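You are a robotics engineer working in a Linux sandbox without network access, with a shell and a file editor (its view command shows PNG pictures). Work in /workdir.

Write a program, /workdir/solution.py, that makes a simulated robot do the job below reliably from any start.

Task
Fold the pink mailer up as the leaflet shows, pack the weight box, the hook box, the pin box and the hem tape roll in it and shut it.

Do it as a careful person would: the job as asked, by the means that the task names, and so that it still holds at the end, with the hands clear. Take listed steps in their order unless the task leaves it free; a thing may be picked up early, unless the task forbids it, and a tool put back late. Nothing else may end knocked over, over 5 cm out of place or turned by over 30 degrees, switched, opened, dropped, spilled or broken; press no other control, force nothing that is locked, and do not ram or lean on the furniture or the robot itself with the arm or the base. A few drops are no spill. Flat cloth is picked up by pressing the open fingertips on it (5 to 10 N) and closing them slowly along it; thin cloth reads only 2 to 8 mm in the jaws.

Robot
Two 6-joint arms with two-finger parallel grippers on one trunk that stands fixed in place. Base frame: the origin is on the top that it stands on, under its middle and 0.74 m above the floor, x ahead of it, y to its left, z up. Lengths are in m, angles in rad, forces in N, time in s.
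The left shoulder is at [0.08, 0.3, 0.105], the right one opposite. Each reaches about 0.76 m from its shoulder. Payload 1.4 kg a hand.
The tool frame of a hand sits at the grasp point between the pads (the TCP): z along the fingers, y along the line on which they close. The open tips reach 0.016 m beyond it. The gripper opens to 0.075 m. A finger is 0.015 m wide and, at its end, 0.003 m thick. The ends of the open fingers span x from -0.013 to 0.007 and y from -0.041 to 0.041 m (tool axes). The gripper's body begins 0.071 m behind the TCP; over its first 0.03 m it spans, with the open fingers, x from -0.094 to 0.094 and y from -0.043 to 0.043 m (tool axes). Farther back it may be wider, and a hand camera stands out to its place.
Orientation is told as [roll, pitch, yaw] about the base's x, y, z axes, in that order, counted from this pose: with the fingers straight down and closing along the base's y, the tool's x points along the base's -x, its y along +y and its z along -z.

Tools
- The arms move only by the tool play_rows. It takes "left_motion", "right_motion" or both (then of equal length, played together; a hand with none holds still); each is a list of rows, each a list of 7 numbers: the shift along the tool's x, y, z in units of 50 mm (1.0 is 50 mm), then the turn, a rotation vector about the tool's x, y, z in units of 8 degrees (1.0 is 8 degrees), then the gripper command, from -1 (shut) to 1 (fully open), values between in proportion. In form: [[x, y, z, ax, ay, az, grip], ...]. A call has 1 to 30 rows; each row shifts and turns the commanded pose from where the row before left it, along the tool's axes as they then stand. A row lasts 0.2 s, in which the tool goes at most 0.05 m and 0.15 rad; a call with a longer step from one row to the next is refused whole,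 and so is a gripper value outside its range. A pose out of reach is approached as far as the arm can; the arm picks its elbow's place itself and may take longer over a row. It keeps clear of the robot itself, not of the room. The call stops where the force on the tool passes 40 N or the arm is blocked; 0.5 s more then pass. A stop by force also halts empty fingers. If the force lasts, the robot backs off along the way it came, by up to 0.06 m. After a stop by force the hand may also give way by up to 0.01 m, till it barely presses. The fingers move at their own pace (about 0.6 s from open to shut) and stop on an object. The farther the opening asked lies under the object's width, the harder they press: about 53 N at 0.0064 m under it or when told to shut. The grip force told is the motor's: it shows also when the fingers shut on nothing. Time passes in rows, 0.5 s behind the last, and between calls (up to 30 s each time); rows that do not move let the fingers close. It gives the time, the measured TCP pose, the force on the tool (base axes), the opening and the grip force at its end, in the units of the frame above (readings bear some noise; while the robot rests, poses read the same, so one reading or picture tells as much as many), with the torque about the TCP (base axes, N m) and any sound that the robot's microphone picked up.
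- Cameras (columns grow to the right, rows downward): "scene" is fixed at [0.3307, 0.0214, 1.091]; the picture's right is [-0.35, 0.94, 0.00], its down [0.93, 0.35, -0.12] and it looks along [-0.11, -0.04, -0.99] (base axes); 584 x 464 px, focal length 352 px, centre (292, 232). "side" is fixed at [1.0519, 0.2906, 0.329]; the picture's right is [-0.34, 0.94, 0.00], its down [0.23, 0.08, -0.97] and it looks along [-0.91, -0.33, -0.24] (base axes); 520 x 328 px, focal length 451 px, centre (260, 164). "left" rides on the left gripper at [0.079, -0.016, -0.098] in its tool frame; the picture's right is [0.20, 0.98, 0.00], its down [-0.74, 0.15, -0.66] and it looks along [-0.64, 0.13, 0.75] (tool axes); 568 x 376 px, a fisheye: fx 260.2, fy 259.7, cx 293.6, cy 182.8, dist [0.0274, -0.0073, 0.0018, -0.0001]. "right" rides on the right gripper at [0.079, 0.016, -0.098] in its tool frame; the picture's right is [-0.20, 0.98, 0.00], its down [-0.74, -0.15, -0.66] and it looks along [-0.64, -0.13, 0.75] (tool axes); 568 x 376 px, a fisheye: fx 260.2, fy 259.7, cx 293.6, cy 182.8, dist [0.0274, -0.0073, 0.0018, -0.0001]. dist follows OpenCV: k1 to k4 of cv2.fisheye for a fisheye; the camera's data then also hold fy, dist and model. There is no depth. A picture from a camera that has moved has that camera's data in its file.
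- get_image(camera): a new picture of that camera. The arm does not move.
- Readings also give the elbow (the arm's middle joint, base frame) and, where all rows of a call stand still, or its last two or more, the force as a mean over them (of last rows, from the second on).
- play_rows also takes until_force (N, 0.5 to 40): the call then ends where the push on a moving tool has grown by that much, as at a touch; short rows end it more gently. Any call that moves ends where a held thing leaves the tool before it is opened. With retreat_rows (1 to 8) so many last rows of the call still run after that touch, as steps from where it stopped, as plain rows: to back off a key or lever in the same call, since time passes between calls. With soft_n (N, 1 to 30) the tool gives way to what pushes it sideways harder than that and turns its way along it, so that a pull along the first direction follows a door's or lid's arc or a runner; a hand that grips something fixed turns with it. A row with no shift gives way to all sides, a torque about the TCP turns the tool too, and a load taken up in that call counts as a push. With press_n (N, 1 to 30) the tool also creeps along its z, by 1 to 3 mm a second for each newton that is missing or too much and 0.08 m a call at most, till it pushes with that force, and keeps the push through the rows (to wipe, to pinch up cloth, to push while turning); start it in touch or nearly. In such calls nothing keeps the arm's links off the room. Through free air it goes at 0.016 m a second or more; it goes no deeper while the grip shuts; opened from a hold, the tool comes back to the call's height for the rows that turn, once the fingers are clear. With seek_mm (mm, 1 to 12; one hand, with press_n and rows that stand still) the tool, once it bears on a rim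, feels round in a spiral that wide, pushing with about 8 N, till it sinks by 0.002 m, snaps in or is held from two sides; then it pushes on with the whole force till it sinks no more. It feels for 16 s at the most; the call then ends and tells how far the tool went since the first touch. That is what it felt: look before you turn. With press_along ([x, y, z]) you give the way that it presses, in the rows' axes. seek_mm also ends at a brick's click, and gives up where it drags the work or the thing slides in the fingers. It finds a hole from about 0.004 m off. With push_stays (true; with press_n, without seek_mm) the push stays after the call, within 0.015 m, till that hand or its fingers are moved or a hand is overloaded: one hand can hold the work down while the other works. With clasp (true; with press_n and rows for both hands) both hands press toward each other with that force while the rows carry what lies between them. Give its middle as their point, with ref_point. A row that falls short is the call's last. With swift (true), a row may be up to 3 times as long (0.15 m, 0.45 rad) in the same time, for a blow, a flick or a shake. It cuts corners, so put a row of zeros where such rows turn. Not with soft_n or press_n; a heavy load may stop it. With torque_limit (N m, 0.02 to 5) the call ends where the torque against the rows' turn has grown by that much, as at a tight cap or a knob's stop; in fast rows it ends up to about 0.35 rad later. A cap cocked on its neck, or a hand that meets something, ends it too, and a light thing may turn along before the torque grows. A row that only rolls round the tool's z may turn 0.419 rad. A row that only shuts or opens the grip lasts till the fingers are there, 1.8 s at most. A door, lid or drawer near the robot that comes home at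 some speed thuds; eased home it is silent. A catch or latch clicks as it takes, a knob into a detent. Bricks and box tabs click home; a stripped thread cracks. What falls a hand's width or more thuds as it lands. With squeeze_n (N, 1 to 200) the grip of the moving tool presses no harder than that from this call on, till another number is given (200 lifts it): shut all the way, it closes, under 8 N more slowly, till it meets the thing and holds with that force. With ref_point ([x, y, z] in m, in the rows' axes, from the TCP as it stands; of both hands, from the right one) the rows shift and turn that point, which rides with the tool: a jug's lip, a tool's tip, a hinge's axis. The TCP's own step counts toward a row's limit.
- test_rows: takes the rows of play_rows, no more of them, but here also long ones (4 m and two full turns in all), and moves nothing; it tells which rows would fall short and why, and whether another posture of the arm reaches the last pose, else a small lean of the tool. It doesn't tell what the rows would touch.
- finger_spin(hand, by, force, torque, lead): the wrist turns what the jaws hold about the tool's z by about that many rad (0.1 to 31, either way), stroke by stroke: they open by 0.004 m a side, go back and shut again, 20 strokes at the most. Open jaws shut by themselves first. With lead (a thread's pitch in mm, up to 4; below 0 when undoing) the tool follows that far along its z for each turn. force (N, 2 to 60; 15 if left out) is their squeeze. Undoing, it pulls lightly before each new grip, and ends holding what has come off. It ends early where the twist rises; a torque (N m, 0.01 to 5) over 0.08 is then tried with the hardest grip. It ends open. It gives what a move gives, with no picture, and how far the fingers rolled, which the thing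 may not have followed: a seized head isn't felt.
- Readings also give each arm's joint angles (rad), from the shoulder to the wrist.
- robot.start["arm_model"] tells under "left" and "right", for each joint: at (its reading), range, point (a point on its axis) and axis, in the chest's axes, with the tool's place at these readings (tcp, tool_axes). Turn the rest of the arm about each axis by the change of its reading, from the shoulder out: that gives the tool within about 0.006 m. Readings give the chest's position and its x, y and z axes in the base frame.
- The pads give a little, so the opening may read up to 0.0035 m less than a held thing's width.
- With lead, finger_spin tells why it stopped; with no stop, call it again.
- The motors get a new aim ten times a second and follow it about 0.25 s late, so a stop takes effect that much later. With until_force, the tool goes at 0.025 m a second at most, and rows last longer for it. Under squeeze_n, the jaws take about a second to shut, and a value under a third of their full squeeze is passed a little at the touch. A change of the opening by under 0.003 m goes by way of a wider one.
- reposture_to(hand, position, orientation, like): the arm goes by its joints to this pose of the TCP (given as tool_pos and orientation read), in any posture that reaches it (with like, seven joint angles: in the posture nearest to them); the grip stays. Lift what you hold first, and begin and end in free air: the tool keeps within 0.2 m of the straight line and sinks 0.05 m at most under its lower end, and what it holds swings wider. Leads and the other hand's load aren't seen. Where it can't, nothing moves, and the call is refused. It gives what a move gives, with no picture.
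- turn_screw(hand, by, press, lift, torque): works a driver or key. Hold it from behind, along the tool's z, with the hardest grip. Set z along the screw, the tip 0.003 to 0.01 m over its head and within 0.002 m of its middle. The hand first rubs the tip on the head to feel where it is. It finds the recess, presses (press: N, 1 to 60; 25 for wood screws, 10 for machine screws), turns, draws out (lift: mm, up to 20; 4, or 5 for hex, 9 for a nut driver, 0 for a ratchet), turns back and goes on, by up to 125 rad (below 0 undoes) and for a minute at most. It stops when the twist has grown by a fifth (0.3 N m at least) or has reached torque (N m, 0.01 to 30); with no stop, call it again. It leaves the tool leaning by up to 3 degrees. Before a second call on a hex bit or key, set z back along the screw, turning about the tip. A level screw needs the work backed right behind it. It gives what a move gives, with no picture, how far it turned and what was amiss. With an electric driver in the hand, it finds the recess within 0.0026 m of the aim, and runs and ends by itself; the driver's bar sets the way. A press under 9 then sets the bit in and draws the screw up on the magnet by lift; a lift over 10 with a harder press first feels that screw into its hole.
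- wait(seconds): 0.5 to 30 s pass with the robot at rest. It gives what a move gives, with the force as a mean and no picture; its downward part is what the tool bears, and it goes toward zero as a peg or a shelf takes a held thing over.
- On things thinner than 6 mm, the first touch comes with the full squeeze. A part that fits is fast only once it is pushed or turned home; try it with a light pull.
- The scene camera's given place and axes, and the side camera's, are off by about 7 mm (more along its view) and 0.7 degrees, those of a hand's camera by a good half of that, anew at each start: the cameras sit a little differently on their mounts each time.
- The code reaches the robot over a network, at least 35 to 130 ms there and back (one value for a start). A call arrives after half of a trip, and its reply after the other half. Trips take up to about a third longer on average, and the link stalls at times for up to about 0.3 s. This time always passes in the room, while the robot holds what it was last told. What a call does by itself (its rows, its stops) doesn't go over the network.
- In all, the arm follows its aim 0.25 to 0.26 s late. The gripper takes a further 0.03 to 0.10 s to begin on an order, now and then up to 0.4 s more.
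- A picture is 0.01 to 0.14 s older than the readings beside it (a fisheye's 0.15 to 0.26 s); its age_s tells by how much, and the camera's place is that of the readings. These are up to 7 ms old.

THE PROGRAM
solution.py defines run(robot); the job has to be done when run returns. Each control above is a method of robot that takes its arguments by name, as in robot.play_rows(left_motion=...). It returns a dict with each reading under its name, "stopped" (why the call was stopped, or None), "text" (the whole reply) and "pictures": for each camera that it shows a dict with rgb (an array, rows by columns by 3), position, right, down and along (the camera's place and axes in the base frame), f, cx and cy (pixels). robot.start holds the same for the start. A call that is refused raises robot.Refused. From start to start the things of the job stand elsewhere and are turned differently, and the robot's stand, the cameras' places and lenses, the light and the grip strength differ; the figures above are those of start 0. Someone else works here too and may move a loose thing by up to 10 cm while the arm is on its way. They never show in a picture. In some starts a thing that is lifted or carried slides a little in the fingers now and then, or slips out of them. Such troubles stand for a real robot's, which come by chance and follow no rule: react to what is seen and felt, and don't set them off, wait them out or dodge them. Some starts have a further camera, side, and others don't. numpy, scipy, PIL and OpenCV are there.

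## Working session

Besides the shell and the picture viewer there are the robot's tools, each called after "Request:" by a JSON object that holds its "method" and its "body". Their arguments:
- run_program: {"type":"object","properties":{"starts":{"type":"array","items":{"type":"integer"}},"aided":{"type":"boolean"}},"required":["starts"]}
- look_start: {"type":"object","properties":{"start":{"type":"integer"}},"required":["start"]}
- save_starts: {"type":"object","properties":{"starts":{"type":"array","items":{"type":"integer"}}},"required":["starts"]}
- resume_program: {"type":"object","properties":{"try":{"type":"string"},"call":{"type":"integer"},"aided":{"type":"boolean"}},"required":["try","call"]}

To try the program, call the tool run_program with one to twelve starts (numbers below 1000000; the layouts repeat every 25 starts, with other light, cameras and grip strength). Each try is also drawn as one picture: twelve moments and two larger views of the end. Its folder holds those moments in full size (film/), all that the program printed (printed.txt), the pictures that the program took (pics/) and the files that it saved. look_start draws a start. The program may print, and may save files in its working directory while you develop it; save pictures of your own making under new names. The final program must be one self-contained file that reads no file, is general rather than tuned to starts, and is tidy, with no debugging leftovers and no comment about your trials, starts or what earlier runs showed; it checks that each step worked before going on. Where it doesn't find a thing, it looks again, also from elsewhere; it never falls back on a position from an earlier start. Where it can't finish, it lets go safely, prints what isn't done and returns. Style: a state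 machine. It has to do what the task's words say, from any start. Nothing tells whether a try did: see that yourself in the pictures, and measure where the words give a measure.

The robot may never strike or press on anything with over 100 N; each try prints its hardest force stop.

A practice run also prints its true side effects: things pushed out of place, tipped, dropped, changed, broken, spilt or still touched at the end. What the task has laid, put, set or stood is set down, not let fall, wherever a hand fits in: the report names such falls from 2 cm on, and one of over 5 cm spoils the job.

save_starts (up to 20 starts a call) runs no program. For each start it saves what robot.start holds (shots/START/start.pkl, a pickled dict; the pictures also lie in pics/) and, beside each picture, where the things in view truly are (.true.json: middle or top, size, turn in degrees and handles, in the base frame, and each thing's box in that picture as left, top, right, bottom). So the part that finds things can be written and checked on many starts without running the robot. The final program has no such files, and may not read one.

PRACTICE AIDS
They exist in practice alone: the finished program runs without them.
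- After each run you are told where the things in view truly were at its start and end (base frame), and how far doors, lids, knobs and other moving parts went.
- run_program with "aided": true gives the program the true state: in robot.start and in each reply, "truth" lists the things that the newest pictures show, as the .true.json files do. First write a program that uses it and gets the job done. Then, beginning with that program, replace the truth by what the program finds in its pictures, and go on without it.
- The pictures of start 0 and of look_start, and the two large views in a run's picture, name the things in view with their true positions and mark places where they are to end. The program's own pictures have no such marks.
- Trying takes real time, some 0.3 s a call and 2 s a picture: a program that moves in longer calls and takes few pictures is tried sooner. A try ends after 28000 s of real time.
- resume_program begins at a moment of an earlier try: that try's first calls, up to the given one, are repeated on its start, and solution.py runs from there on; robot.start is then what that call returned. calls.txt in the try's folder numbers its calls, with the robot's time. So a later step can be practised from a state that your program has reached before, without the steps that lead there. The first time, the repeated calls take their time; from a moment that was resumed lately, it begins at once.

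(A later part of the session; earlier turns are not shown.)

```bash
cd /workdir/src; sed -n 380,710p g_job.py
```

```text
        return holding

    def fold_flap(self, side, usual):
        """Roll a side flap in, going on from as far as it has come."""
        holder, holding = OTHER[side], self.hold_for_flap(side, usual)
        outer, top, inner = (self.angle(part) for part in flap_parts(side))
        begin = len(FLAP_STAGES) - 1 if outer > 70 and top + inner > 150 else HALF_ROLLED if outer > 30 else 0
        stops = FLAP_STAGES[begin:]
        aims = self.stroke(flap_stages(self.shape, side, holder not in self.locked)[begin:]).aims
        self.rig.move(holder, [holding(0, 91)])
        self.mailer = self.mailer.folded({'back wall': stops[0][1] if holder not in self.locked else self.angle('back wall')})
        if begin:
            aims.insert(0, Aim(backed(side, aims[0].pose, 85), aims[0].gap))
        aims = self.enter(side, aims)[bool(begin):]
        clicks, self.folding = self.rig.clicks, dict.fromkeys(flap_parts(side), 90)
        for (roll, back, *_), aim in zip(stops, aims):
            hold = holding(roll, back)
            self.together({side: aim, holder: hold})
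        for attempt in range(2):
            self.lock_flap(side, aims[-1].pose)
            if self.rig.clicks > clicks:
                self.locked.append(side)
                self.fixed.update({**dict.fromkeys(end_parts(side), 89.6), 'front wall': 86.5, 'back wall': 88.5})
                self.folding = {}
                break
            self.run(side, [Aim(backed(side, aims[-1].pose, 75), aims[-1].gap)] + [Aim(aims[-1].pose, aims[-1].gap)] * (not attempt))
        self.look(shift=12)

    def lock_flap(self, side, pose):
        """With the fingers astride a rolled wall, squeeze its tabs over their slots, ease off till they drop in,
        and press the wall's top home."""
        self.rig.move(side, [Aim(pose, gap, SLOW, -EZ) for gap in (28, 23, 18, 14, 10, 6, 6, 6)], loose=True)
        astride = self.rig.pose(side)
        for squeeze in (6, 3):
            self.rig.move(side, [Aim(astride, 0, SLOW, -EZ * force) for force in (0, 0, 5, 5, 0, 5, 0)], loose=True, squeeze_n=squeeze)
        self.rig.move(side, [Aim(astride, gap, SLOW) for gap in (14, 24, 24)], loose=True, squeeze_n=200)
        top = Frame(p=EZ * (WALL_HEIGHT + 2 - astride(TIP)[2]) - END[side] * 0.5 * self.mailer.frame.R[:, 0]) @ astride
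        self.rig.move(side, [Aim(Frame(p=EZ * 16) @ top, gap) for gap in (24, 5, 5, 5)] + [Aim(top, 5, SLOW)]
                      + [Aim(Frame(p=-EZ * 5) @ top, 5, SLOW, -EZ * force) for force in (6, 12, 12, 12)], loose=True)
        self.withdraw(side, 30)

    def together(self, aims):
        self.rig.play(self.rig.paired_rows(aims), True)

    def run(self, side, aims):
        self.rig.move(side, aims)

    # ---- packing

    def obstacles(self, name):
        """The card and the loose things other than one."""
        return self.mailer.blocks() + [NOTIONS[other].block(place) for other, place in self.notions.items() if other != name]

    def choose_grip(self, name, side, place):
        """How cramped it is at best to pick a thing up and set it at a place; and the turn of its frame and the grip for that."""
        notion, others, blocks = NOTIONS[name], self.rig.balls(OTHER[side]), self.obstacles(name)
        grips, bare = notion.grips(), [block for block in self.room if block is not self.tray]
        placing = sum(stage.rate(self.rig, Frame(), self.room, others)[1] for stage in placing_stages(side, notion, place, blocks))
        turns = [Frame.flat(0, 0, yaw) for yaw in range(0, 360, 20 if notion.round else 180)]
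        picking = [hand_stage(side, [self.notions[name] @ turned @ grip for grip in grips], blocks, notion.wide)
                   .rate(self.rig, Frame(), bare, others)[1] for turned in turns]
        costs = np.array(picking) + placing + [(grip.R[2, 0] * 4) ** 2 for grip in grips]
        turned, grip = np.unravel_index(costs.argmin(), costs.shape)
        print('   grip', name, costs.min().round(), describe(self.notions[name].R @ turns[turned].R @ grips[grip].R))
        return costs.min(), turns[turned], grips[grip]

    def halfway(self, name, side):
        """A free place on the table, in easy reach, at which a thing can be gripped anew."""
        here, base = self.notions[name], BASE[side]
        swings = [about(EZ, degrees) for degrees in range(-40, 41, 10)]
        places = [Frame(R @ here.R, base + R @ unit((here.p - base) * [1, 1, 0]) * reach) for R in swings for reach in range(240, 400, 25)]
        centres = np.array([place.p for place in places])
        gaps = np.minimum(block_gaps(centres[:, None] * [1, 1, 0] + np.outer((15, 60, 120), EZ), 0, self.obstacles(name) + self.room[1:]),
                          self.edge.local(centres)[:, 1])
        return places[(np.minimum(gaps, 90) - np.linalg.norm(centres - here.p, axis=1) / 20).argmax()]

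    def approach(self, name, side, place):
        """Bring the open hand over a thing, going after it if it has moved; returns the grip and the pose for it."""
        for _ in range(3):
            cost, turned, grip = self.choose_grip(name, side, place)
            if cost > 400:
                raise Trouble(f'the {name} is out of reach')
            expected = self.notions.pop(name) @ turned
            self.go(side, backed(side, expected @ grip, 60), NOTIONS[name].wide)
            if not self.spot(name, [self.eyes.take(side)], expected.p, 120):
                raise Trouble(f'the {name} is no longer where it was')
            off = expected.inverse() @ self.notions[name]
            swing = 0 if NOTIONS[name].round else wrap(2 * off.yaw) / 2
            print('   seen', off.p, round(swing), round(NOTIONS[name].score, 2))
            if np.linalg.norm(off.p) < 15 and abs(swing) < 15:
                return grip, expected @ Frame(about(EZ, swing), off.p) @ grip
        raise Trouble(f'the hand does not get over the {name}')

    def pick_up(self, name, side, pose):
        notion = NOTIONS[name]
        self.rig.move(side, [Aim(backed(side, pose, 30), notion.wide), Aim(pose, notion.wide, 8)] + [Aim(pose, notion.shut)] * 4)
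        self.last_held = self.notions.pop(name).p
        if abs(self.rig.gap(side) - notion.width) > 5:
            raise Trouble(f'the fingers missed the {name}')

    def bring_over(self, name, side, pose, grip, place):
        """Carry what the hand holds, low and slowly, to above a place; if the way is barred, set it down again."""
        notion, lifted = NOTIONS[name], reachable(side, pose.R, pose(TIP) + EZ * 36)
        try:
            stages = carrying_stages(side, lifted, OVER @ place @ grip, grip.local(notion.outline()), notion.width, self.obstacles(name))
            way = Stroke(self.rig, stages, Frame(), self.room, self.rig.balls(OTHER[side]), steadiness=3)
            print('   carry', round(way.cost), [round(aim.pose(TIP)[2]) for aim in way.aims])
            self.rig.move(side, [Aim(aim.pose, notion.shut, 15) for aim in way.aims])
        except Slipped:
            self.last_held = self.rig.pose(side)(TIP) * [1, 1, 0]
            raise
        except Trouble:
            self.go(side, lifted, notion.shut)
            self.run(side, [Aim(pose, notion.shut, SLOW)])
            raise

    def transfer(self, name, side, place):
        """Pick a thing up and set it down at a place that is given in the mailer's frame."""
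        notion = NOTIONS[name]
        grip, pose = self.approach(name, side, self.mailer.frame @ place)
        self.pick_up(name, side, pose)
        self.bring_over(name, side, pose, grip, self.mailer.frame @ place)
        self.last_held = self.mailer.frame(place.p)
        self.look(side)
        down = self.mailer.frame @ place @ grip
        self.run(side, [Aim(OVER @ down, notion.shut), Aim(Frame(p=EZ * 10) @ down, notion.shut, 12), Aim(down, notion.shut, SLOW)])
        if abs(self.rig.gap(side) - notion.width) > 5:
            raise Slipped(f'the {name} has left the fingers')
        self.rig.move(side, [Aim(down, notion.width + 6)] * 3 + [Aim(OVER @ down, notion.width + 6, 14)])
        self.notions[name], self.last_held = self.mailer.frame @ place, None

    def pack(self, name, side='left'):
        self.let_go()
        self.park(OTHER[side])
        if name not in self.notions:
            self.hunt(name, side)
        if not self.inside(self.notions[name].p):
            if self.choose_grip(name, side, self.mailer.frame @ NOTIONS[name].place)[0] > 150:
                self.transfer(name, side, self.mailer.frame.inverse() @ self.halfway(name, side))
            self.transfer(name, side, NOTIONS[name].place)
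        del self.notions[name]
        self.packed.append(name)

    def make_room(self, side='left'):
        self.run(side, self.enter(side, self.stroke(sweep_stages(side, self.shape), True).aims))
        self.swept = True
        self.look()

    # ---- shutting

    def move_box(self, usual, tasks, packing=False):
        """Slide the folded box to where the tasks can be done, unless they can where it stands."""
        goal, *_ = self.station(usual, tasks, packing)
        if goal is not self.mailer.frame:
            side = self.hold[0] if self.hold else 'left'
            self.bring(END_GRIPS[side], goal)
        self.let_go()

    def move_to_pack(self):
        tasks = [(placing_stages('left', notion, notion.place, self.shape.blocks()), True, None) for notion in NOTIONS.values()]
        self.move_box(vec(265, -20, 270), tasks + [(sweep_stages('left', self.shape), True, None)], True)
        self.placed_for = 'packing'

    def move_to_finish(self):
        winged = self.shape.folded(dict.fromkeys(WINGS, 88))
        tasks = [(tuck_stages(winged, 'right'), True, None), (shut_stages(winged.folded(CREASED), 'right'), True, None)]
        tasks += [(self.tuck_holding(side), True, None) for side in SIDES]
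        self.move_box(vec(270, 0, 270), tasks)
        self.placed_for = 'shutting'

    def tuck_holding(self, side):
        return [finding(side, TUCK_GRIPS[side], self.shape), gripping(side, TUCK_GRIPS[side], self.shape)]

    def fold_wing(self, side):
        holder = OTHER[side]
        self.let_go()
        self.park(side)
        shape = self.shape.folded(TUCK_GRIPS[holder][0].angles)
        work = Stroke(self.rig, wing_stages(shape, side), self.mailer.frame, self.room)
        hold = Stroke(self.rig, self.tuck_holding(holder), self.mailer.frame, self.room, work.balls(), True)
        print('   hold', round(hold.cost), hold.note)
        self.take_hold(holder, TUCK_GRIPS[holder][hold.chain[0]])
        self.rig.move(holder, [Aim(self.rig.told[holder].pose, 0, push=-EZ * 7)])
        self.look()
        held, push = self.rig.pose(holder), self.rig.push_for(holder, self.rig.lag(holder)) - EZ * 7
        wing = f'{side} lid wing'
        angles = wing_angles(self.angle(wing))
        _, *aims = self.enter(side, self.stroke(wing_stages(self.shape, side)).aims, 'lid')
        for number, angle in enumerate(angles):
            aim, self.folding = aims.pop(0), {wing: angle}
            self.rig.follow([{side: aim, holder: Aim(held, 0, push=push - aim.push / 2)}], holder, 4)
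            if number % 2 and number < len(angles) - 1:
                aims = self.refer(side, aims, 'lid')
        self.rig.rest(4)
        for aim in aims:
            self.together({side: aim, holder: Aim(held, 0, push=push)})
        self.mailer, self.folding = self.mailer.folded({wing: 0}), {wing: 88}
        self.look()

    def crease_tuck(self, side):
        self.let_go()
        self.park(OTHER[side])
        aims = self.stroke(tuck_stages(self.shape, side), True).aims
        first = self.shape.folded(dict(zip(('lid', 'tuck flap'), TUCK_STOPS[0]))).moved(self.mailer.frame)
        shift = (self.mailer.panel_frames()['tuck flap'] @ first.panel_frames()['tuck flap'].inverse())(aims[0].pose(TIP))
        pose = at_tip(aims[0].pose.R, shift)
        before = self.mailer.frame
        _, pinch = self.enter(side, [Aim(backed(side, pose, 48), 40), Aim(pose, 40, 12)], 'tuck flap')
        pose, aims = at_tip(pose.R, pinch.pose(TIP)), [aim.moved(self.mailer.frame @ before.inverse()) for aim in aims]
        self.rig.move(side, [Aim(pose, 40, 12)] + [Aim(pose, gap) for gap in (20, 10, 0, 0)])
        if self.rig.gap(side) < 1:
            raise Trouble('the fingers missed the tuck flap')
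        self.folding = dict(CREASED)
        self.run(side, [Aim(aim.pose, 0, 8, aim.push) for aim in aims[:-1]])
        last = aims[-2].pose
        self.rig.move(side, [Aim(last, 0)] + [Aim(last, 36)] * 3 + aims[-1:])
        self.look(shift=12)

    def shut(self, side):
        """One hand leads the tuck flap in and presses the lid home; the other keeps the box from sliding away."""
        holder, count = OTHER[side], len(TUCKING) + len(HOMING)
        work = self.stroke(shut_stages(self.shape, side), True)
        before = self.mailer.frame
        aims = self.enter(side, work.aims)
        self.run(side, aims[1:-count])
        self.mailer = self.mailer.folded(dict(zip(('lid', 'tuck flap'), LOWERING[-1])))
        self.look(loose=('lid', 'tuck flap'))
        aims = [aim.moved(self.mailer.frame @ before.inverse()) for aim in work.aims]
        hold = Stroke(self.rig, backstop_stages(self.shape, holder), self.mailer.frame, self.room, work.balls(slice(-count - 1, None)))
        print('   backstop', round(hold.cost), hold.note)
        near, behind = self.enter(holder, hold.aims)
        self.run(holder, [Aim(behind.pose, 0, 6)])
        self.folding = {'lid': 91, 'tuck flap': 88}
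        stages = [{side: Aim(aim.pose, aim.gap, 5, aim.push), holder: Aim(behind.pose, 0, 5, -aim.push * [0.7, 0.7, 0])}
                  for aim in aims[-count:]]
        self.rig.follow(stages[:-2])
        for stage in stages[-2:]:
            self.together(stage)
        self.rig.rest(DWELL)
        self.together({side: Aim(Frame(p=EZ * 30) @ aims[-1].pose, aims[-1].gap), holder: near})
        self.look()

    def clear_hands(self):
        """Let go of whatever is held, draw both hands back and bring them to where they watch."""
        self.hold = None
        for side in SIDES:
            told = self.rig.told[side]
            if np.linalg.norm(told.pose.p - WATCH_POSE[side].p) > 40:
                self.rig.move(side, [Aim(told.pose, told.gap)] + [Aim(told.pose, min(FULL_GAP, self.rig.gap(side) + 24))] * 3,
                              loose=True, squeeze_n=200)
                self.withdraw(side, 50)
        self.look(shift=20, loose=('front wall', 'back wall', 'lid'))
        for side in SIDES:
            self.park(side)


# ---------------------------------------------------------------- the state machine

class State:
    """A step of the job: how to do it, how to tell that it is done, and the earlier steps that must still hold."""

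    def __init__(self, name, act, done, needs=()):
        self.name, self.act, self.done, self.needs = name, act, done, needs
        self.tries = 0


def states_of(job):
    def folded(crease, least):
        return lambda: job.angle(crease) >= least

    def ear(side, wall, usual):
        name = f'{side} {wall} ear'
        return State(f'fold in the {name}', lambda: job.fold_ear(name, usual), lambda: side in job.locked or job.angle(name) >= 62)

    def flap(side, usual):
        return State(f'roll in the {side} wall', lambda: job.fold_flap(side, usual), lambda: side in job.locked,
                     [f'fold in the {end} {wall} ear' for end in SIDES for wall in ('front', 'back')])

    def packing(name):
        return State(f'pack the {name}', lambda: job.pack(name), lambda: name in job.packed)

    def wing(side):
        return State(f'fold the {side} lid wing', lambda: job.fold_wing(side), folded(f'{side} lid wing', 70))

    return [
        State('survey the table', job.survey, lambda: bool(job.notions)),
        State('fold up the front wall', job.raise_front_wall, folded('front wall', 72)),
        State('fold up the back wall', job.raise_back_wall, folded('back wall', 52)),
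        ear('right', 'front', vec(240, -55, 275)), ear('right', 'back', vec(230, -55, 270)),
        ear('left', 'front', vec(250, -75, 270)), ear('left', 'back', vec(250, -75, 270)),
        flap('left', vec(250, -85, 270)), flap('right', vec(230, 10, 285)),
        State('set the box near the tray', job.move_to_pack, lambda: job.placed_for is not None),
        packing('weight box'), packing('hook box'),
        State('push the first two boxes back', job.make_room, lambda: job.swept),
        packing('pin box'), packing('hem tape roll'),
        State('set the box between the arms', job.move_to_finish, lambda: job.placed_for == 'shutting'),
        wing('right'), wing('left'),
        State('fold the tuck flap', lambda: job.crease_tuck('right'), folded('tuck flap', 35)),
        State('shut the lid', lambda: job.shut('right'), lambda: job.angle('lid') >= 84 and job.angle('tuck flap') >= 78),
    ]


def work_through(job, states, most_tries=3):
    """Go from state to state; returns those that are not done."""
    numbers, number = {state.name: number for number, state in enumerate(states)}, 0
    while number < len(states):
        state = states[number]
        lapsed = [numbers[name] for name in state.needs if not states[numbers[name]].done()]
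        if state.done():
            number += 1
        elif lapsed:
            number = min(lapsed)
        elif state.tries == most_tries:
            break
        else:
            state.tries += 1
            print(state.name)
            try:
                state.act()
            except Trouble as trouble:
                print(f'  {trouble}')
                job.clear_hands()
                job.look()
    return states[number:]
```

```bash
cd /workdir/src; cat d_motion.py e_plan.py
```

```text
# ---------------------------------------------------------------- moving

ROW_TURN = 0.115
FAST, STEADY, SLOW = 38.0, 10.0, 4.0


class Aim:
    """A tool pose to pass through, with the finger gap, the pace (mm a row) and the fingertips' push (N)."""

    def __init__(self, pose, gap, step=STEADY, push=(0, 0, 0)):
        self.pose, self.gap, self.step, self.push = pose, gap, step, np.array(push, float)

    def moved(self, change):
        return Aim(change @ self.pose, self.gap, self.step, change.R @ self.push)


def between(start, end, share):
    """The tool pose a share of the way from one to another, the fingertips going straight."""
    R = start.R @ turn(turn_vector(start.R.T @ end.R) * share)
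    return Frame(R, start(TIP) * (1 - share) + end(TIP) * share - R @ TIP)


def row_count(start, end, step, swing=ROW_TURN):
    distance = max(np.linalg.norm(end.p - start.p), np.linalg.norm(end(TIP) - start(TIP)))
    return max(1, int(np.ceil(max(distance / step, np.linalg.norm(turn_vector(start.R.T @ end.R)) / swing))))


def rows_needed(last, aim):
    return max(row_count(last.pose, aim.pose, aim.step), int(np.linalg.norm(aim.push - last.push) / 3))


def blend(last, aim, count):
    return [Aim(between(last.pose, aim.pose, share), last.gap + (aim.gap - last.gap) * share, aim.step,
                last.push + (aim.push - last.push) * share) for share in np.arange(1, count + 1) / count]


def joint_line(a, b, step=0.07):
    return np.linspace(a, b, int(np.abs(b - a).max() / step) + 2)


def joint_length(chain):
    return np.abs(np.diff(chain, axis=0)).max(1).sum()


def joints_of(side, pose):
    return solve_joints(side, pose.R, pose.p)[0][0]


class Rig:
    """The two arms. Poses are true ones: the joints' bias, drag and give are made up for."""

    def __init__(self, robot):
        self.robot = robot
        self.reply = robot.start
        self.bias = {side: np.zeros(6) for side in SIDES}
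        self.foot = {side: Frame() for side in SIDES}
        self.slack = {side: np.zeros(6) for side in SIDES}
        self.clicks = 0
        self.sent, self.told = {}, {}
        for side in SIDES:
            self.take_over(side, min(FULL_GAP, self.gap(side)))
        self.random = np.random.default_rng(0)

    def take_over(self, side, gap):
        self.sent[side] = self.read(side)
        self.told[side] = Aim(self.pose(side), gap)

    def correct(self, side, bias, shift):
        """Take an arm's joints and foot to be off by so much; the arm stays where it is."""
        told = self.told[side]
        joints = joints_of(side, self.foot[side].inverse() @ told.pose) + bias - self.bias[side]
        self.bias[side], self.foot[side] = bias, Frame(p=shift)
        self.told[side] = Aim(self.foot[side] @ tool_frame(side, joints), told.gap, told.step, told.push)

    def read(self, side):
        R = Rotation.from_euler('xyz', self.reply[f'{side}_orientation']).as_matrix() @ DOWN
        return Frame(R, 1000 * np.array(self.reply[f'{side}_tool_pos']))

    def gap(self, side):
        return 1000 * self.reply[f'{side}_finger_gap']

    def joints(self, side):
        return joints_of(side, self.read(side)) + self.bias[side]

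    def pose(self, side):
        return self.foot[side] @ tool_frame(side, self.joints(side))

    def balls(self, side):
        """The arm where it is and where it has been sent."""
        return arm_balls(side, [self.joints(side), joints_of(side, self.sent[side])], [self.gap(side)] * 2)

    def call(self, name, **arguments):
        try:
            reply = getattr(self.robot, name)(**arguments)
        except self.robot.Refused as refusal:
            raise Trouble(f'{name} was refused: {refusal}')
        self.clicks += str(reply.get('heard')).count('click')
        return reply

    def rest(self, seconds=0.5):
        self.reply = self.call('wait', seconds=seconds)

    def rows(self, side, way):
        """One aim for each row of a way."""
        return [row for last, aim in zip([self.told[side]] + way, way) for row in blend(last, aim, rows_needed(last, aim))]

    def paired_rows(self, aims):
        """Rows that bring both hands to their aims at the same time."""
        count = max(rows_needed(self.told[side], aim) for side, aim in aims.items())
        return {side: blend(self.told[side], aim, count) for side, aim in aims.items()}

    def command(self, side, aim):
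        """The pose to ask for so that the soft, dragging joints come to rest at the aim."""
        q, last = (joints_of(side, self.foot[side].inverse() @ pose) for pose in (aim.pose, self.told[side].pose))
        self.slack[side] = np.clip(self.slack[side] + 3 * (q - last) / DRAG, -1, 1)
        self.told[side] = aim
        return tool_frame(side, np.clip(straining(side, q, aim.push) - self.bias[side] + DRAG * self.slack[side], LOW, HIGH))

    def play(self, rows, loose=False, **options):
        """Play rows of aims for one hand or both; the shorter list waits at its end.

        With `loose`, card that slides out from between the fingers is no reason to give up.
        """
        motions = {side: [] for side in rows}
        for k in range(max(map(len, rows.values()))):
            aims = {side: some[min(k, len(some) - 1)] for side, some in rows.items()}
            goals = {side: self.command(side, aim) for side, aim in aims.items()}
            for left in range(max(row_count(self.sent[side], goals[side], 48, 0.147) for side in rows), 0, -1):
                for side, aim in aims.items():
                    pose, self.sent[side] = self.sent[side], between(self.sent[side], goals[side], 1 / left)
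                    spin = np.degrees(turn_vector(pose.R.T @ self.sent[side].R))
                    grip = np.clip(2 * aim.gap / FULL_GAP - 1, -1, 1)
                    motions[side].append([float(v) for v in (*pose.local(self.sent[side].p) / 50, *spin / 8, grip)])
        for first in range(0, max(map(len, motions.values())), 30):
            part = {f'{side}_motion': motion[first:first + 30] for side, motion in motions.items()}
            self.reply = self.call('play_rows', **part, **options)
            why = self.reply['stopped'] or next((key for key in self.reply if 'out of reach' in key), None)
            if why:
                for side in SIDES if self.reply['stopped'] else rows:
                    self.take_over(side, self.told[side].gap)
                if loose and 'left the tool' in why:
                    return self.play(self.paired_rows({side: some[-1] for side, some in rows.items()}), loose, **options)
                raise (Slipped if 'left the tool' in why else Trouble)(f'the arm was held up: {why}')

    def move(self, side, way, **options):
        self.play({side: self.rows(side, way)}, **options)

    def load(self, side):
        """The push (N) that would explain how far the fingertips are from where they were sent."""
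        q = self.joints(side)
        torque = (joints_of(side, self.sent[side]) + self.bias[side] - q) * STIFFNESS
        noise = DRAG * STIFFNESS
        motion = tip_motion(side, q)[0]
        return np.linalg.lstsq(motion / noise[:, None], torque / noise, rcond=None)[0]

    def lag(self, side):
        """How far the fingertips are short of their aim."""
        return self.told[side].pose(TIP) - self.pose(side)(TIP)

    def push_for(self, side, shift):
        """The push (N) that bends the arm so that the fingertips shift that far."""
        motion = tip_motion(side, self.joints(side))[0]
        return np.linalg.solve(motion.T @ (motion / STIFFNESS[:, None]), shift)

    def follow(self, stages, resting=None, most=6.0):
        """Pass through stages of aims, pushing up to `most` newtons harder where the fingertips lag.

        The `resting` hand bears on something firm, so its height is left alone.
        """
        extra = dict.fromkeys(SIDES, np.zeros(3))
        for aims in stages:
            for attempt in range(3):
                self.play(self.paired_rows({side: Aim(aim.pose, aim.gap, aim.step, aim.push + extra[side])
                                            for side, aim in aims.items()}), True)
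                lags = {side: self.lag(side) * [1, 1, side != resting] for side in aims}
                self.watch(lags, extra)
                for side, lag in lags.items():
                    push = extra[side] + 0.7 * self.push_for(side, lag)
                    extra[side] = push * min(1, most / (np.linalg.norm(push) + 1e-9))
                if max(map(np.linalg.norm, lags.values())) < 4.5:
                    break

    def clearance(self, side, joints, gap, blocks, other):
        """Gaps to the table and the things on it, and to the robot, for each posture."""
        balls = arm_balls(side, joints, gap)
        things = block_gaps(balls[:, MOVING], RADII[MOVING], blocks)
        return things, robot_gaps(balls, other)

    def route(self, side, start, goal, gap, blocks, margin):
        """Postures that lead through free air from one posture to another, by a narrower way if need be."""
        other = self.balls(OTHER[side])
        ends = self.clearance(side, np.array([start, goal]), gap, blocks, other)

        def advance(a, b):
            """The last posture on the straight way that is reached freely."""
            q = joint_line(a, b)
            away = [np.abs(q - end).max(1) * 40 for end in (start, goal)]
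            free = wrist_reach(q) > min(85, wrist_reach([start, goal]).min() - 1)
            for gaps, at_ends, wanted in zip(self.clearance(side, q, gap, blocks, other), ends, (margin, 25.0)):
                free &= gaps >= np.minimum(wanted, np.minimum(at_ends[0] + away[0], at_ends[1] + away[1]) - 2)
            return b if free.all() else q[max(0, free.argmin() - 1)]

        def shifted(q, shifts):
            pose = tool_frame(side, q)
            moved, room = solve_joints(side, [pose.R] * len(shifts), pose.p + np.array(shifts))
            return list(np.clip(moved, LOW + 0.03, HIGH - 0.03)[room > -0.3])

        def shortened(chain):
            if len(chain) < 3:
                return chain
            k = next((k for k in range(len(chain) - 1, 1, -1) if advance(chain[0], chain[k]) is chain[k]), 1)
            return chain[:1] + shortened(chain[k:])

        if advance(start, goal) is goal:
            return [start, goal]
        trees = []
        for end in (start, goal):
            back = -tool_frame(side, end).R[:, 2]
            ways = [way * reach for reach in (40, 90, 150) for way in (EZ, back, unit(EZ + back))]
            trees.append([[end]] + [[end, q] for q in shifted(end, ways) if advance(end, q) is q])
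        joined = sorted(((a, b) for a in trees[0] for b in trees[1]), key=lambda pair: joint_length(pair[0] + pair[1][::-1]))
        for a, b in joined[1:40]:
            if advance(a[-1], b[-1]) is b[-1]:
                return a + b[::-1]
        for attempt in range(400):
            via = start + (goal - start) * self.random.uniform(size=6) + self.random.normal(size=6) * 0.4
            via = np.clip(via - vec(0, 0.25, 0.2, 0, 0, 0), np.maximum(LOW + 0.1, vec(-3, -0.5, 0.9, -3, -3, -3)), HIGH - 0.1)
            chains = {}
            for k in (attempt % 2, 1 - attempt % 2):
                nearest = min(trees[k], key=lambda chain: np.abs(chain[-1] - via).sum())
                aim, via = via, advance(nearest[-1], via)
                chains[k] = nearest + [via]
                if np.abs(via - nearest[-1]).max() > 0.03:
                    trees[k].append(chains[k])
            if via is aim:
                return shortened(chains[0] + chains[1][-2::-1])
        if margin > 8:
            return self.route(side, start, goal, gap, blocks, margin / 2)
        raise Trouble(f'no free way for the {side} arm')

    def travel_rows(self, side, goal, gap, blocks, margin=18.0):
        last = self.told[side].pose
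        (start, end), room = solve_joints(side, [last.R, goal.R], [last.p, goal.p])
        if room[1] < 0:
            raise Trouble(f'a pose is out of the {side} arm\'s reach')
        chain = self.route(side, np.clip(start, LOW + 0.01, HIGH - 0.01), end, gap, blocks, margin)
        way = []
        for a, b in zip(chain, chain[1:]):
            fine = [tool_frame(side, q) for q in joint_line(a, b, 0.015)]
            for here, ahead in zip(fine, fine[1:] + [None]):
                if ahead is None or row_count(last, ahead, FAST) > 1:
                    way.append(Aim(here, gap, FAST))
                    last = here
        return self.rows(side, way)

    def travel(self, side, goal, gap, blocks, margin=18.0):
        self.play({side: self.travel_rows(side, goal, gap, blocks, margin)})


# ---------------------------------------------------------------- choosing postures

ANY_AXES = np.array([lean(heading, tilt, camera)
                     for tilt, count in ((0, 1), (12, 6), (24, 12), (36, 16), (48, 20), (60, 24))
                     for heading in np.arange(count) * 360 / count for camera in range(0, 360, 24)])


def shortfall(values, wanted, scale):
    return (np.maximum(0, wanted - values) / scale) ** 2


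def cramped(gaps, wanted):
    return shortfall(gaps, wanted, 5) + shortfall(gaps, 15, 0.7)


def at_tip(R, point):
    """The tool pose that has the middle between the fingertips at a point."""
    return Frame(R, point - R @ TIP)


def reachable(side, R, tip):
    """The pose with the fingertips at a point, leaning as far as the joints' limits make it."""
    for _ in range(12):
        pose = tool_frame(side, np.clip(joints_of(side, at_tip(R, tip)), LOW + 0.05, HIGH - 0.05))
        R = pose.R
    return pose


def backed(side, pose, distance):
    """The pose drawn back along the fingers, or more steeply upward where the robot is in the way."""
    poses = [reachable(side, pose.R, pose(TIP) + unit(EZ * steep - pose.R[:, 2]) * distance) for steep in (0, 1, 8)]
    gaps = robot_gaps(arm_balls(side, [joints_of(side, pose) for pose in poses], FULL_GAP / 2))
    return poses[np.minimum(gaps, 25).argmax()]


def cheapest_chain(states, costs, weights):
    """One state from each stage, so that the states' costs and the steps between them are least."""
    total, back, last = None, [], None
    for stage, cost in zip(states, costs):
        keep = np.argsort(cost)[:min(450, np.isfinite(cost).sum())]
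        if not len(keep):
            raise Trouble('a place is out of reach')
        here = stage[keep] * weights
        if last is None:
            total, came = cost[keep], None
        else:
            strides = ((last[:, None] - here) ** 2).sum(-1)
            steps = total[:, None] + strides + strides ** 2 / 5
            total, came = steps.min(0) + cost[keep], steps.argmin(0)
        back.append((keep, came))
        last = here
    index, chain = total.argmin(), []
    for keep, came in reversed(back):
        chain.append(keep[index])
        index = index if came is None else came[index]
    return chain[::-1], total.min()


class Stage:
    """Hand poses, in the mailer's frame, any of which would do at one moment of a stroke."""

    def __init__(self, side, axes, tips, blocks, gap=0.0, push=(0, 0, 0), bias=0.0, most=220):
        self.side, self.blocks, self.gap, self.push = side, blocks, gap, np.array(push, float)
        places = tips - axes @ TIP
        balls = hand_balls(side, gap) @ axes.transpose(0, 2, 1) + places[:, None]
        cost = bias + shortfall(block_gaps(balls, (RADII + MARGINS)[:HAND_COUNT], blocks), 0, 2)
        self.axes, self.places, self.cost, self.most = axes, places, cost, most

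    def pose(self, index):
        return Frame(self.axes[index], self.places[index])

    def rate(self, rig, frame, room_blocks, others=None):
        """Joints for each pose with the mailer at a place, and how cramped each posture is, as it is and as it is asked for."""
        side = self.side
        q, room = solve_joints(side, frame.R @ self.axes, frame(self.places))
        rough = np.where(room > 0, self.cost + shortfall(room, 0.3, 0.12) + shortfall(room, 0.09, 0.008), np.inf)
        keep = np.argsort(rough)[:min(self.most, (rough < rough.min() + 60).sum())]
        cost = np.full(len(q), np.inf)
        if len(keep):
            balls = arm_balls(side, q[keep], self.gap)
            gaps = np.minimum(block_gaps(balls[:, MOVING], (RADII + MARGINS)[MOVING], room_blocks),
                              block_gaps(frame.local(balls[:, BEHIND_HAND]), (RADII + MARGINS)[BEHIND_HAND], self.blocks))
            asked = arm_balls(side, straining(side, q[keep], frame.R @ self.push) - rig.bias[side], self.gap)
            robot = np.min([robot_gaps(balls), robot_gaps(asked, others), block_gaps(asked[:, MOVING], RADII[MOVING], FEET) + 3], 0)
            cost[keep] = rough[keep] + shortfall(gaps, 0, 2.5) + cramped(robot, 35)
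        return q, cost


def pointing(side, point, blocks, push=(0, 0, 0)):
    """The shut fingertips at a point, any way round that spares the wrist."""
    strain = (np.linalg.norm(np.cross(ANY_AXES @ HAND, push), axis=1) / 900) ** 2
    return Stage(side, ANY_AXES, point, blocks, 0.0, push, strain)


def pressing(side, point, blocks, push):
    """The shut fingertips bearing down on a point."""
    axes = ANY_AXES[ANY_AXES[:, 2, 2] < -cosd(30)]
    return Stage(side, axes, point + EZ * 3, blocks, 0.0, push, (np.linalg.norm(np.cross(axes @ HAND, EZ), axis=1) / 70) ** 2)


class Stroke:
    """The least cramped way through some stages, with the mailer at a place; `alike` takes the same choice in each."""

    def __init__(self, rig, stages, frame, room_blocks, others=None, alike=False, steadiness=1.0):
        self.side = stages[0].side
        self.bias = rig.bias[self.side]
        states, costs = zip(*(stage.rate(rig, frame, room_blocks, others) for stage in stages))
        if alike:
            self.chain, self.cost = [sum(costs).argmin()] * len(stages), sum(costs).min()
            if self.cost == np.inf:
                raise Trouble('a place is out of reach')
        else:
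            self.chain, self.cost = cheapest_chain(states, costs, steadiness * vec(3, 3, 3, 3, 3, 2.2))
        self.aims = [Aim(frame @ stage.pose(k), stage.gap, STEADY, frame.R @ stage.push) for stage, k in zip(stages, self.chain)]
        self.joints = np.array([q[k] for q, k in zip(states, self.chain)])
        self.note = ' '.join(str(round(c[k])) for c, k in zip(costs, self.chain)) + ' ' + ' | '.join(d for d,_ in __import__('itertools').groupby(describe(a.pose.R) for a in self.aims))

    def balls(self, part=slice(None)):
        """The arm at each stage, and where it is sent in order to get there and to push."""
        return np.vstack([arm_balls(self.side, [q, straining(self.side, q, aim.push) - self.bias], [aim.gap] * 2)
                          for q, aim in list(zip(self.joints, self.aims))[part]])


def describe(R):
    z = R[:, 2]
    return '%d>%d c%d' % (round(np.degrees(np.arccos(-z[2]))), np.degrees(np.arctan2(z[1], z[0])), np.degrees(np.arctan2(R[1, 0], R[0, 0])))
```

```bash
cd /workdir/src; cat a_geometry.py b_arm.py c_mailer.py
```

```text
"""Fold the pink mailer, pack the four sewing notions into it and shut it.

Lengths are in millimetres and converted only where the robot is called.
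"""
import cv2
import numpy as np
from scipy.spatial.transform import Rotation

SIDES = ('left', 'right')
OTHER = {'left': 'right', 'right': 'left'}
EX, EY, EZ = np.eye(3)
DOWN = np.diag([-1.0, 1.0, -1.0])


class Trouble(Exception):
    """A step could not be carried out."""


class Slipped(Trouble):
    """What a hand held has left it."""


# ---------------------------------------------------------------- geometry

def vec(*values):
    return np.array(values, float)


def unit(v):
    v = np.asarray(v, float)
    return v / np.linalg.norm(v)


def sind(degrees):
    return np.sin(np.radians(degrees))


def cosd(degrees):
    return np.cos(np.radians(degrees))


def wrap(degrees):
    return (degrees + 180) % 360 - 180


def turn(rotation_vector):
    return cv2.Rodrigues(np.asarray(rotation_vector, float))[0]


def turn_vector(matrix):
    return Rotation.from_matrix(matrix).as_rotvec()


def about(axis, degrees):
    return turn(np.asarray(axis, float) * np.radians(degrees))


def about_axis(index, radians):
    """Rotations about the x, y or z axis for an array of angles."""
    radians = np.asarray(radians, float)
    i, j = (index + 1) % 3, (index + 2) % 3
    out = np.zeros(radians.shape + (3, 3))
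    out[..., index, index] = 1
    out[..., i, i] = out[..., j, j] = np.cos(radians)
    out[..., j, i] = np.sin(radians)
    out[..., i, j] = -np.sin(radians)
    return out


def lean(heading, tilt, camera):
    """Tool axes with the fingers tilted from straight down toward a heading.

    Before the tilt, the hand's camera stands out toward the heading `camera`.
    """
    return about([sind(heading), -cosd(heading), 0], tilt) @ about(EZ, camera + 180) @ DOWN


class Frame:
    """A rigid placement: axes R and origin p."""

    def __init__(self, R=np.eye(3), p=(0, 0, 0)):
        self.R, self.p = np.array(R, float), np.array(p, float)

    @staticmethod
    def flat(x, y, yaw):
        return Frame(about(EZ, yaw), (x, y, 0))

    @property
    def yaw(self):
        return np.degrees(np.arctan2(self.R[1, 0], self.R[0, 0]))

    def __call__(self, points):
        return np.asarray(points, float) @ self.R.T + self.p

    def __matmul__(self, other):
        return Frame(self.R @ other.R, self(other.p))

    def inverse(self):
        return Frame(self.R.T, -self.R.T @ self.p)

    def local(self, points):
        return (np.asarray(points, float) - self.p) @ self.R


# ---------------------------------------------------------------- the arms
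# Joints: heading, shoulder, elbow, wrist pitch, wrist yaw, roll.

BASE = {'left': vec(60, 300, 0), 'right': vec(60, -300, 0)}
MIRROR = {'left': -1, 'right': 1}
SHOULDER = vec(20, 0, 105)
UPPER_ARM = 264.0
FOREARM = vec(-60, 0, 245)
WRIST = 74.0
HAND = vec(44, 0, 166)
LOW = vec(-2.1, -1.53, 0.04, -1.535, -1.535, -2.059)
HIGH = vec(2.1, 2.05, 3.05, 1.535, 1.535, 2.059)
STIFFNESS = vec(80, 80, 80, 10, 10, 10) * 1000
DRAG = np.radians([0.22, 0.5, 0.5, 0.4, 0.38, 0.4])
FULL_GAP = 75.0
TIP = vec(-1, 0, 16)
POST_RADIUS = 32.0
ARMS_APART = 8.0
FEET = [(Frame(p=base), vec(-42, -99, 0), vec(42, 99, 57)) for base in BASE.values()]


def link_frames(side, joints):
    """Axes and origins of turret, upper arm, forearm, wrist and tool."""
    q = np.atleast_2d(joints)
    turret = about_axis(2, q[:, 0])
    upper, fore, wrist = (turret @ about_axis(1, q[:, 1:k].sum(1)) for k in (2, 3, 4))
    tool = wrist @ about_axis(0, q[:, 4]) @ about_axis(2, q[:, 5])
    shoulder = BASE[side] + turret @ SHOULDER
    elbow = shoulder + upper[:, :, 2] * UPPER_ARM
    pitch = elbow + fore @ FOREARM
    tcp = pitch + wrist[:, :, 2] * WRIST + tool @ HAND
    return [(turret, shoulder), (upper, shoulder), (fore, elbow), (wrist, pitch), (tool, tcp)]


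def tool_frame(side, joints):
    R, p = link_frames(side, joints)[-1]
    return Frame(R[0], p[0])


def joint_axes(side, joints):
    """For each posture, the direction of each joint's axis and a point on it, and the fingertips' place."""
    _, (upper, shoulder), (_, elbow), (wrist, pitch), (tool, tcp) = link_frames(side, joints)
    centre, level = pitch + wrist[:, :, 2] * WRIST, upper[:, :, 1]
    return (np.stack([0 * level + EZ, level, level, level, wrist[:, :, 0], tool[:, :, 2]], 1),
            np.stack([0 * level + BASE[side], shoulder, elbow, pitch, centre, centre], 1), tcp + tool @ TIP)


def tip_motion(side, joints):
    """For each posture, how the fingertips move with each joint (6 by 3)."""
    axes, places, tips = joint_axes(side, joints)
    return np.cross(axes, tips[:, None] - places)


def straining(side, joints, push):
    """The joints to ask for so that the soft arm, held at these, pushes with a force."""
    return joints + np.reshape(tip_motion(side, joints) @ push / STIFFNESS, np.shape(joints))


def wrist_reach(joints):
    """How far out from the arm's foot the wrist's centre is."""
    q = np.cumsum(np.atleast_2d(joints)[:, 1:4], 1)
    return (SHOULDER[0] + UPPER_ARM * np.sin(q[:, 0]) + FOREARM[2] * np.sin(q[:, 1]) + FOREARM[0] * np.cos(q[:, 1])
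            + WRIST * np.sin(q[:, 2]))


def solve_joints(side, R, p):
    """Joints for tool poses, and how far (rad) each posture is inside the limits."""
    R, p = np.reshape(R, (-1, 3, 3)), np.reshape(p, (-1, 3))
    centre = p - R @ HAND - BASE[side]
    heading = np.arctan2(centre[:, 1], centre[:, 0])
    local = about_axis(2, -heading) @ R
    pitch = np.arctan2(local[:, 0, 2], local[:, 2, 2])
    pitch = (pitch + 1) % (2 * np.pi) - 1
    yaw = -np.arcsin(np.clip(local[:, 1, 2], -1, 1))
    rest = about_axis(0, -yaw) @ about_axis(1, -pitch) @ local
    roll = np.arctan2(rest[:, 1, 0], rest[:, 0, 0])
    out = np.hypot(centre[:, 0], centre[:, 1]) - WRIST * np.sin(pitch) - SHOULDER[0]
    up = centre[:, 2] - WRIST * np.cos(pitch) - SHOULDER[2]
    fore = np.linalg.norm(FOREARM)
    cosine = (out ** 2 + up ** 2 - UPPER_ARM ** 2 - fore ** 2) / (2 * UPPER_ARM * fore)
    bend = np.arccos(np.clip(cosine, -1, 1))
    shoulder = np.arctan2(out, up) - np.arctan2(fore * np.sin(bend), UPPER_ARM + fore * np.cos(bend))
    elbow = bend + np.arctan2(-FOREARM[0], FOREARM[2])
    q = np.column_stack([heading, shoulder, elbow, pitch - shoulder - elbow, yaw, roll])
    room = np.minimum(q - LOW, HIGH - q).min(1)
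    return q, np.min([room, 2 * (0.97 - cosine), (np.hypot(centre[:, 0], centre[:, 1]) - 70) / 200], 0)


def finger_balls():
    balls = []
    for z, thick, back in ((13, 4, -8), (7, 5, -12), (0, 6, -19), (-8, 7, -27), (-17, 10, -36),
                           (-28, 14, -47), (-41, 19, -60), (-56, 26, -82)):
        r = thick / 2
        count = int(np.ceil((7 - back - thick) / max(1.3 * thick, 9))) + 1
        balls += [(x, r, z, r) for x in np.linspace(back + r, 7 - r, count)]
    return np.array(balls + [(-86, 9, -65, 9), (-86, 20, -65, 9), (-1, 20, -65, 8)], float)


FINGER = finger_balls()
PALM = np.array([(x, y, -83, 14) for x in (-81, -56, -31, -7) for y in (-30, 0, 30)]
                + [(-44, 0, -115, 31), (-44, 0, -148, 32), (-82, 0, -108, 17)], float)
CAMERA = np.array([(x, 0.12 * x + 5, -118, 8) for x in (-2, 14, 30, 46, 62)] + [(86, 17, -110, 19)], float)
LINKS = [np.array(balls, float) for balls in (
    [(-20, 0, -80, 40), (-15, 0, -40, 40), (0, 18, 0, 38), (0, -18, 0, 38)],
    [(0, 0, z, 36) for z in (45, 90, 135, 180, 222)] + [(0, 16, 264, 38), (0, -16, 264, 38)],
    [(-40, 0, 25, 40)] + [(-60, 0, z, 33) for z in (60, 105, 150, 195)] + [(-60, 12, 245, 35), (-60, -12, 245, 35)],
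    [(-20, 0, 35, 34), (-45, 0, 74, 35), (-5, 0, 70, 33)])]
FINGER_COUNT = 2 * len(FINGER)
HAND_COUNT = FINGER_COUNT + len(PALM) + len(CAMERA)
RADII = np.concatenate([part[:, 3] for part in [FINGER, FINGER, PALM, CAMERA] + LINKS])
MARGINS = np.concatenate([0.17 * (TIP[2] - FINGER[:, 2])] * 2 + [np.full(len(RADII) - FINGER_COUNT, 15.0)])
MOVING = np.r_[0:HAND_COUNT, HAND_COUNT + len(LINKS[0]):len(RADII)]
BEHIND_HAND = MOVING[HAND_COUNT:]
OUTER = np.flatnonzero(np.r_[np.tile(np.isin(FINGER[:, 2], (13, -17, -41, -56)), 2), np.ones(len(RADII) - FINGER_COUNT)])


def hand_balls(side, gaps):
    """Centres, in the tool's frame, of the balls that stand for a hand, for each finger gap."""
    finger = FINGER[:, :3] + np.reshape(gaps, (-1, 1, 1)) / 2 * EY
    fixed = np.vstack([PALM[:, :3], CAMERA[:, :3] * [1, MIRROR[side], 1]])
    return np.concatenate([finger, finger * [1, -1, 1], np.broadcast_to(fixed, (len(finger),) + fixed.shape)], 1)


def arm_balls(side, joints, gaps):
    """Centres of the balls that stand for an arm, for each posture."""
    frames = link_frames(side, joints)
    parts = [hand_balls(side, gaps)] + [link[:, :3] for link in LINKS]
    return np.concatenate([part @ R.transpose(0, 2, 1) + p[:, None]
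                           for part, (R, p) in zip(parts, frames[-1:] + frames[:-1])], 1)


def ball_gaps(a, a_radii, b, b_radii):
    """The least gap between two sets of balls, for each posture."""
    square = (a ** 2).sum(-1)[..., :, None] + (b ** 2).sum(-1)[..., None, :] - 2 * a @ np.swapaxes(b, -1, -2)
    return (np.sqrt(np.maximum(square, 0)) - a_radii[:, None] - b_radii).min((-1, -2))


def robot_gaps(balls, other_balls=None):
    """The least gap to the camera post, the arm's own turret and the other arm's postures."""
    balls, radii = balls[:, OUTER], RADII[OUTER]
    post = (np.hypot(balls[..., 0], balls[..., 1]) - radii - POST_RADIUS).min(-1)
    hand, turret = OUTER < HAND_COUNT, (OUTER >= HAND_COUNT) & (OUTER < HAND_COUNT + len(LINKS[0]) + len(LINKS[1]))
    gaps = np.minimum(post, ball_gaps(balls[:, hand], radii[hand], balls[:, turret], radii[turret]))
    for other in () if other_balls is None else other_balls:
        gaps = np.minimum(gaps, ball_gaps(balls, radii, other[OUTER], radii) - ARMS_APART)
    return gaps


# ---------------------------------------------------------------- the mailer
# Its frame: the origin under the floor's middle, x along the front wall, y toward the lid.

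CARD = 3.0
WALL_HEIGHT = 68.0
HALF_LENGTH, HALF_WIDTH = 98.0, 64.0
EAR_HINGE, WING_HINGE = 95.0, 87.0
TOP_HINGE, INNER_HINGE, FLAP_END = 163.5, 170.5, 233.0
LID_HINGE, TUCK_HINGE = 129.3, 254.0
END = {'left': -1, 'right': 1}


class Panel:
    """A piece of card: its outline on the flat blank and the crease that carries it."""

    def __init__(self, outline, parent=None, hinge=(0, 0), outward=(1, 0)):
        self.outline = np.column_stack([np.array(outline, float), np.full(len(outline), CARD / 2)])
        self.rim = np.vstack([np.linspace(a, b, int(np.linalg.norm(b - a) / 30) + 1, endpoint=False)
                              for a, b in zip(self.outline, np.roll(self.outline, -1, 0))])
        self.parent = parent
        self.hinge = vec(*hinge, CARD / 2)
        self.outward = vec(*outward, 0)
        self.axis = np.cross(self.outward, EZ)
        self.low, self.high = self.outline.min(0) - EZ * CARD / 2, self.outline.max(0) + EZ * CARD / 2


def rectangle(x0, x1, y0, y1):
    return [(x0, y0), (x1, y0), (x1, y1), (x0, y1)]


def symmetric(half):
    return half + [(-x, y) for x, y in reversed(half)]


def cut_blank():
    panels = {
        'floor': Panel(rectangle(-HALF_LENGTH, HALF_LENGTH, -HALF_WIDTH, HALF_WIDTH)),
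        'front wall': Panel(symmetric([(EAR_HINGE, -HALF_WIDTH), (EAR_HINGE, -128.5), (10.5, -128.5), (8.5, -122),
                                       (3.5, -118.5)]), 'floor', (0, -HALF_WIDTH), (0, -1)),
        'back wall': Panel(rectangle(-EAR_HINGE, EAR_HINGE, HALF_WIDTH, LID_HINGE),
                           'floor', (0, HALF_WIDTH), (0, 1)),
        'lid': Panel(rectangle(-WING_HINGE, WING_HINGE, LID_HINGE, TUCK_HINGE),
                     'back wall', (0, LID_HINGE), (0, 1)),
        'tuck flap': Panel(symmetric([(80, TUCK_HINGE), (80, 288), (77, 300), (69, 309), (57, 312)]),
                           'lid', (0, TUCK_HINGE), (0, 1)),
    }
    ear = [(EAR_HINGE, 67.5), (152, 67.5), (152, 111), (128, 126), (EAR_HINGE, 127)]
    wing = [(WING_HINGE, 131), (97, 135), (107, 142), (118, 154), (137, 186), (137, 228), (WING_HINGE, 247)]
    for side, s in END.items():
        def add(name, outline, parent, hinge):
            panels[f'{side} {name}'] = Panel([(s * x, y) for x, y in outline], parent, (s * hinge, 0), (s, 0))
        add('front ear', [(x, -y) for x, y in ear], 'front wall', EAR_HINGE)
        add('back ear', ear, 'back wall', EAR_HINGE)
        add('outer wall', rectangle(HALF_LENGTH, TOP_HINGE, -66, 66), 'floor', HALF_LENGTH)
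        add('wall top', rectangle(TOP_HINGE, INNER_HINGE, -62, 62), f'{side} outer wall', TOP_HINGE)
        add('inner wall', rectangle(INNER_HINGE, FLAP_END, -61.5, 61.5), f'{side} wall top', INNER_HINGE)
        add('lid wing', wing, 'lid', WING_HINGE)
    return panels


PANELS = cut_blank()
CREASES = list(PANELS)[1:]


def spring_back(peak):
    """The angle at which a crease comes to rest after a fold as far as `peak`."""
    return 0.55 * max(0.0, peak - 12)


def crease_torque(name, angle):
    """What it takes (N mm) to fold a crease this far for the first time."""
    panel = PANELS[name]
    pinched = 50 * max(0, angle - 134) if name in ('front wall', 'back wall') else 0
    return 1.3 * np.ptp(panel.outline @ panel.axis) * np.radians(angle - spring_back(angle)) + pinched


class Mailer:
    """Where the mailer lies and how far (degrees) each crease is folded."""

    def __init__(self, frame, angles=None):
        self.frame = frame
        self.angles = {**dict.fromkeys(CREASES, 0.0), **(angles or {})}

    @staticmethod
    def of(values):
        return Mailer(Frame.flat(*values[:3]), dict(zip(CREASES, values[3:])))

    @property
    def values(self):
        return np.r_[self.frame.p[:2], self.frame.yaw, [self.angles[name] for name in CREASES]]

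    def folded(self, angles):
        return Mailer(self.frame, {**self.angles, **angles})

    def panel_frames(self):
        """For each panel, the placement that takes its flat outline to where it is."""
        frames = {'floor': self.frame}
        for name in CREASES:
            panel = PANELS[name]
            R = about(panel.axis, self.angles[name])
            frames[name] = frames[panel.parent] @ Frame(R, panel.hinge - R @ panel.hinge)
        return frames

    def moved(self, frame):
        return Mailer(frame, self.angles)

    def balance(self):
        """The card's centre of mass."""
        frames = self.panel_frames()
        return np.average([frames[name]((panel.low + panel.high) / 2) for name, panel in PANELS.items()], 0,
                          [np.prod(panel.high - panel.low) for panel in PANELS.values()])

    def rim_points(self):
        return np.vstack([frame(PANELS[name].rim) for name, frame in self.panel_frames().items()])

    def blocks(self, without=()):
        return [(frame, PANELS[name].low, PANELS[name].high)
                for name, frame in self.panel_frames().items() if name not in without]

    def halo(self, names, margin):
        frames = self.panel_frames()
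        return [(frames[name], PANELS[name].low - margin, PANELS[name].high + margin) for name in names]


def block_gaps(balls, radii, blocks):
    """The least gap between balls and blocks (placement, low corner, high corner); below zero where they overlap."""
    points = np.ascontiguousarray(balls.reshape(-1, 3).T, np.float32)
    gaps = np.full(points.shape[1], np.inf, np.float32)
    for frame, low, high in blocks:
        middle, half = (high + low) / 2 + frame.p @ frame.R, (high - low) / 2
        beyond = np.abs(np.float32(frame.R.T) @ points - np.float32(middle)[:, None]) - np.float32(half)[:, None]
        gaps = np.minimum(gaps, np.sqrt((np.maximum(beyond, 0) ** 2).sum(0)) + np.minimum(beyond.max(0), 0))
    return (gaps.reshape(balls.shape[:-1]) - radii).min(-1)
```

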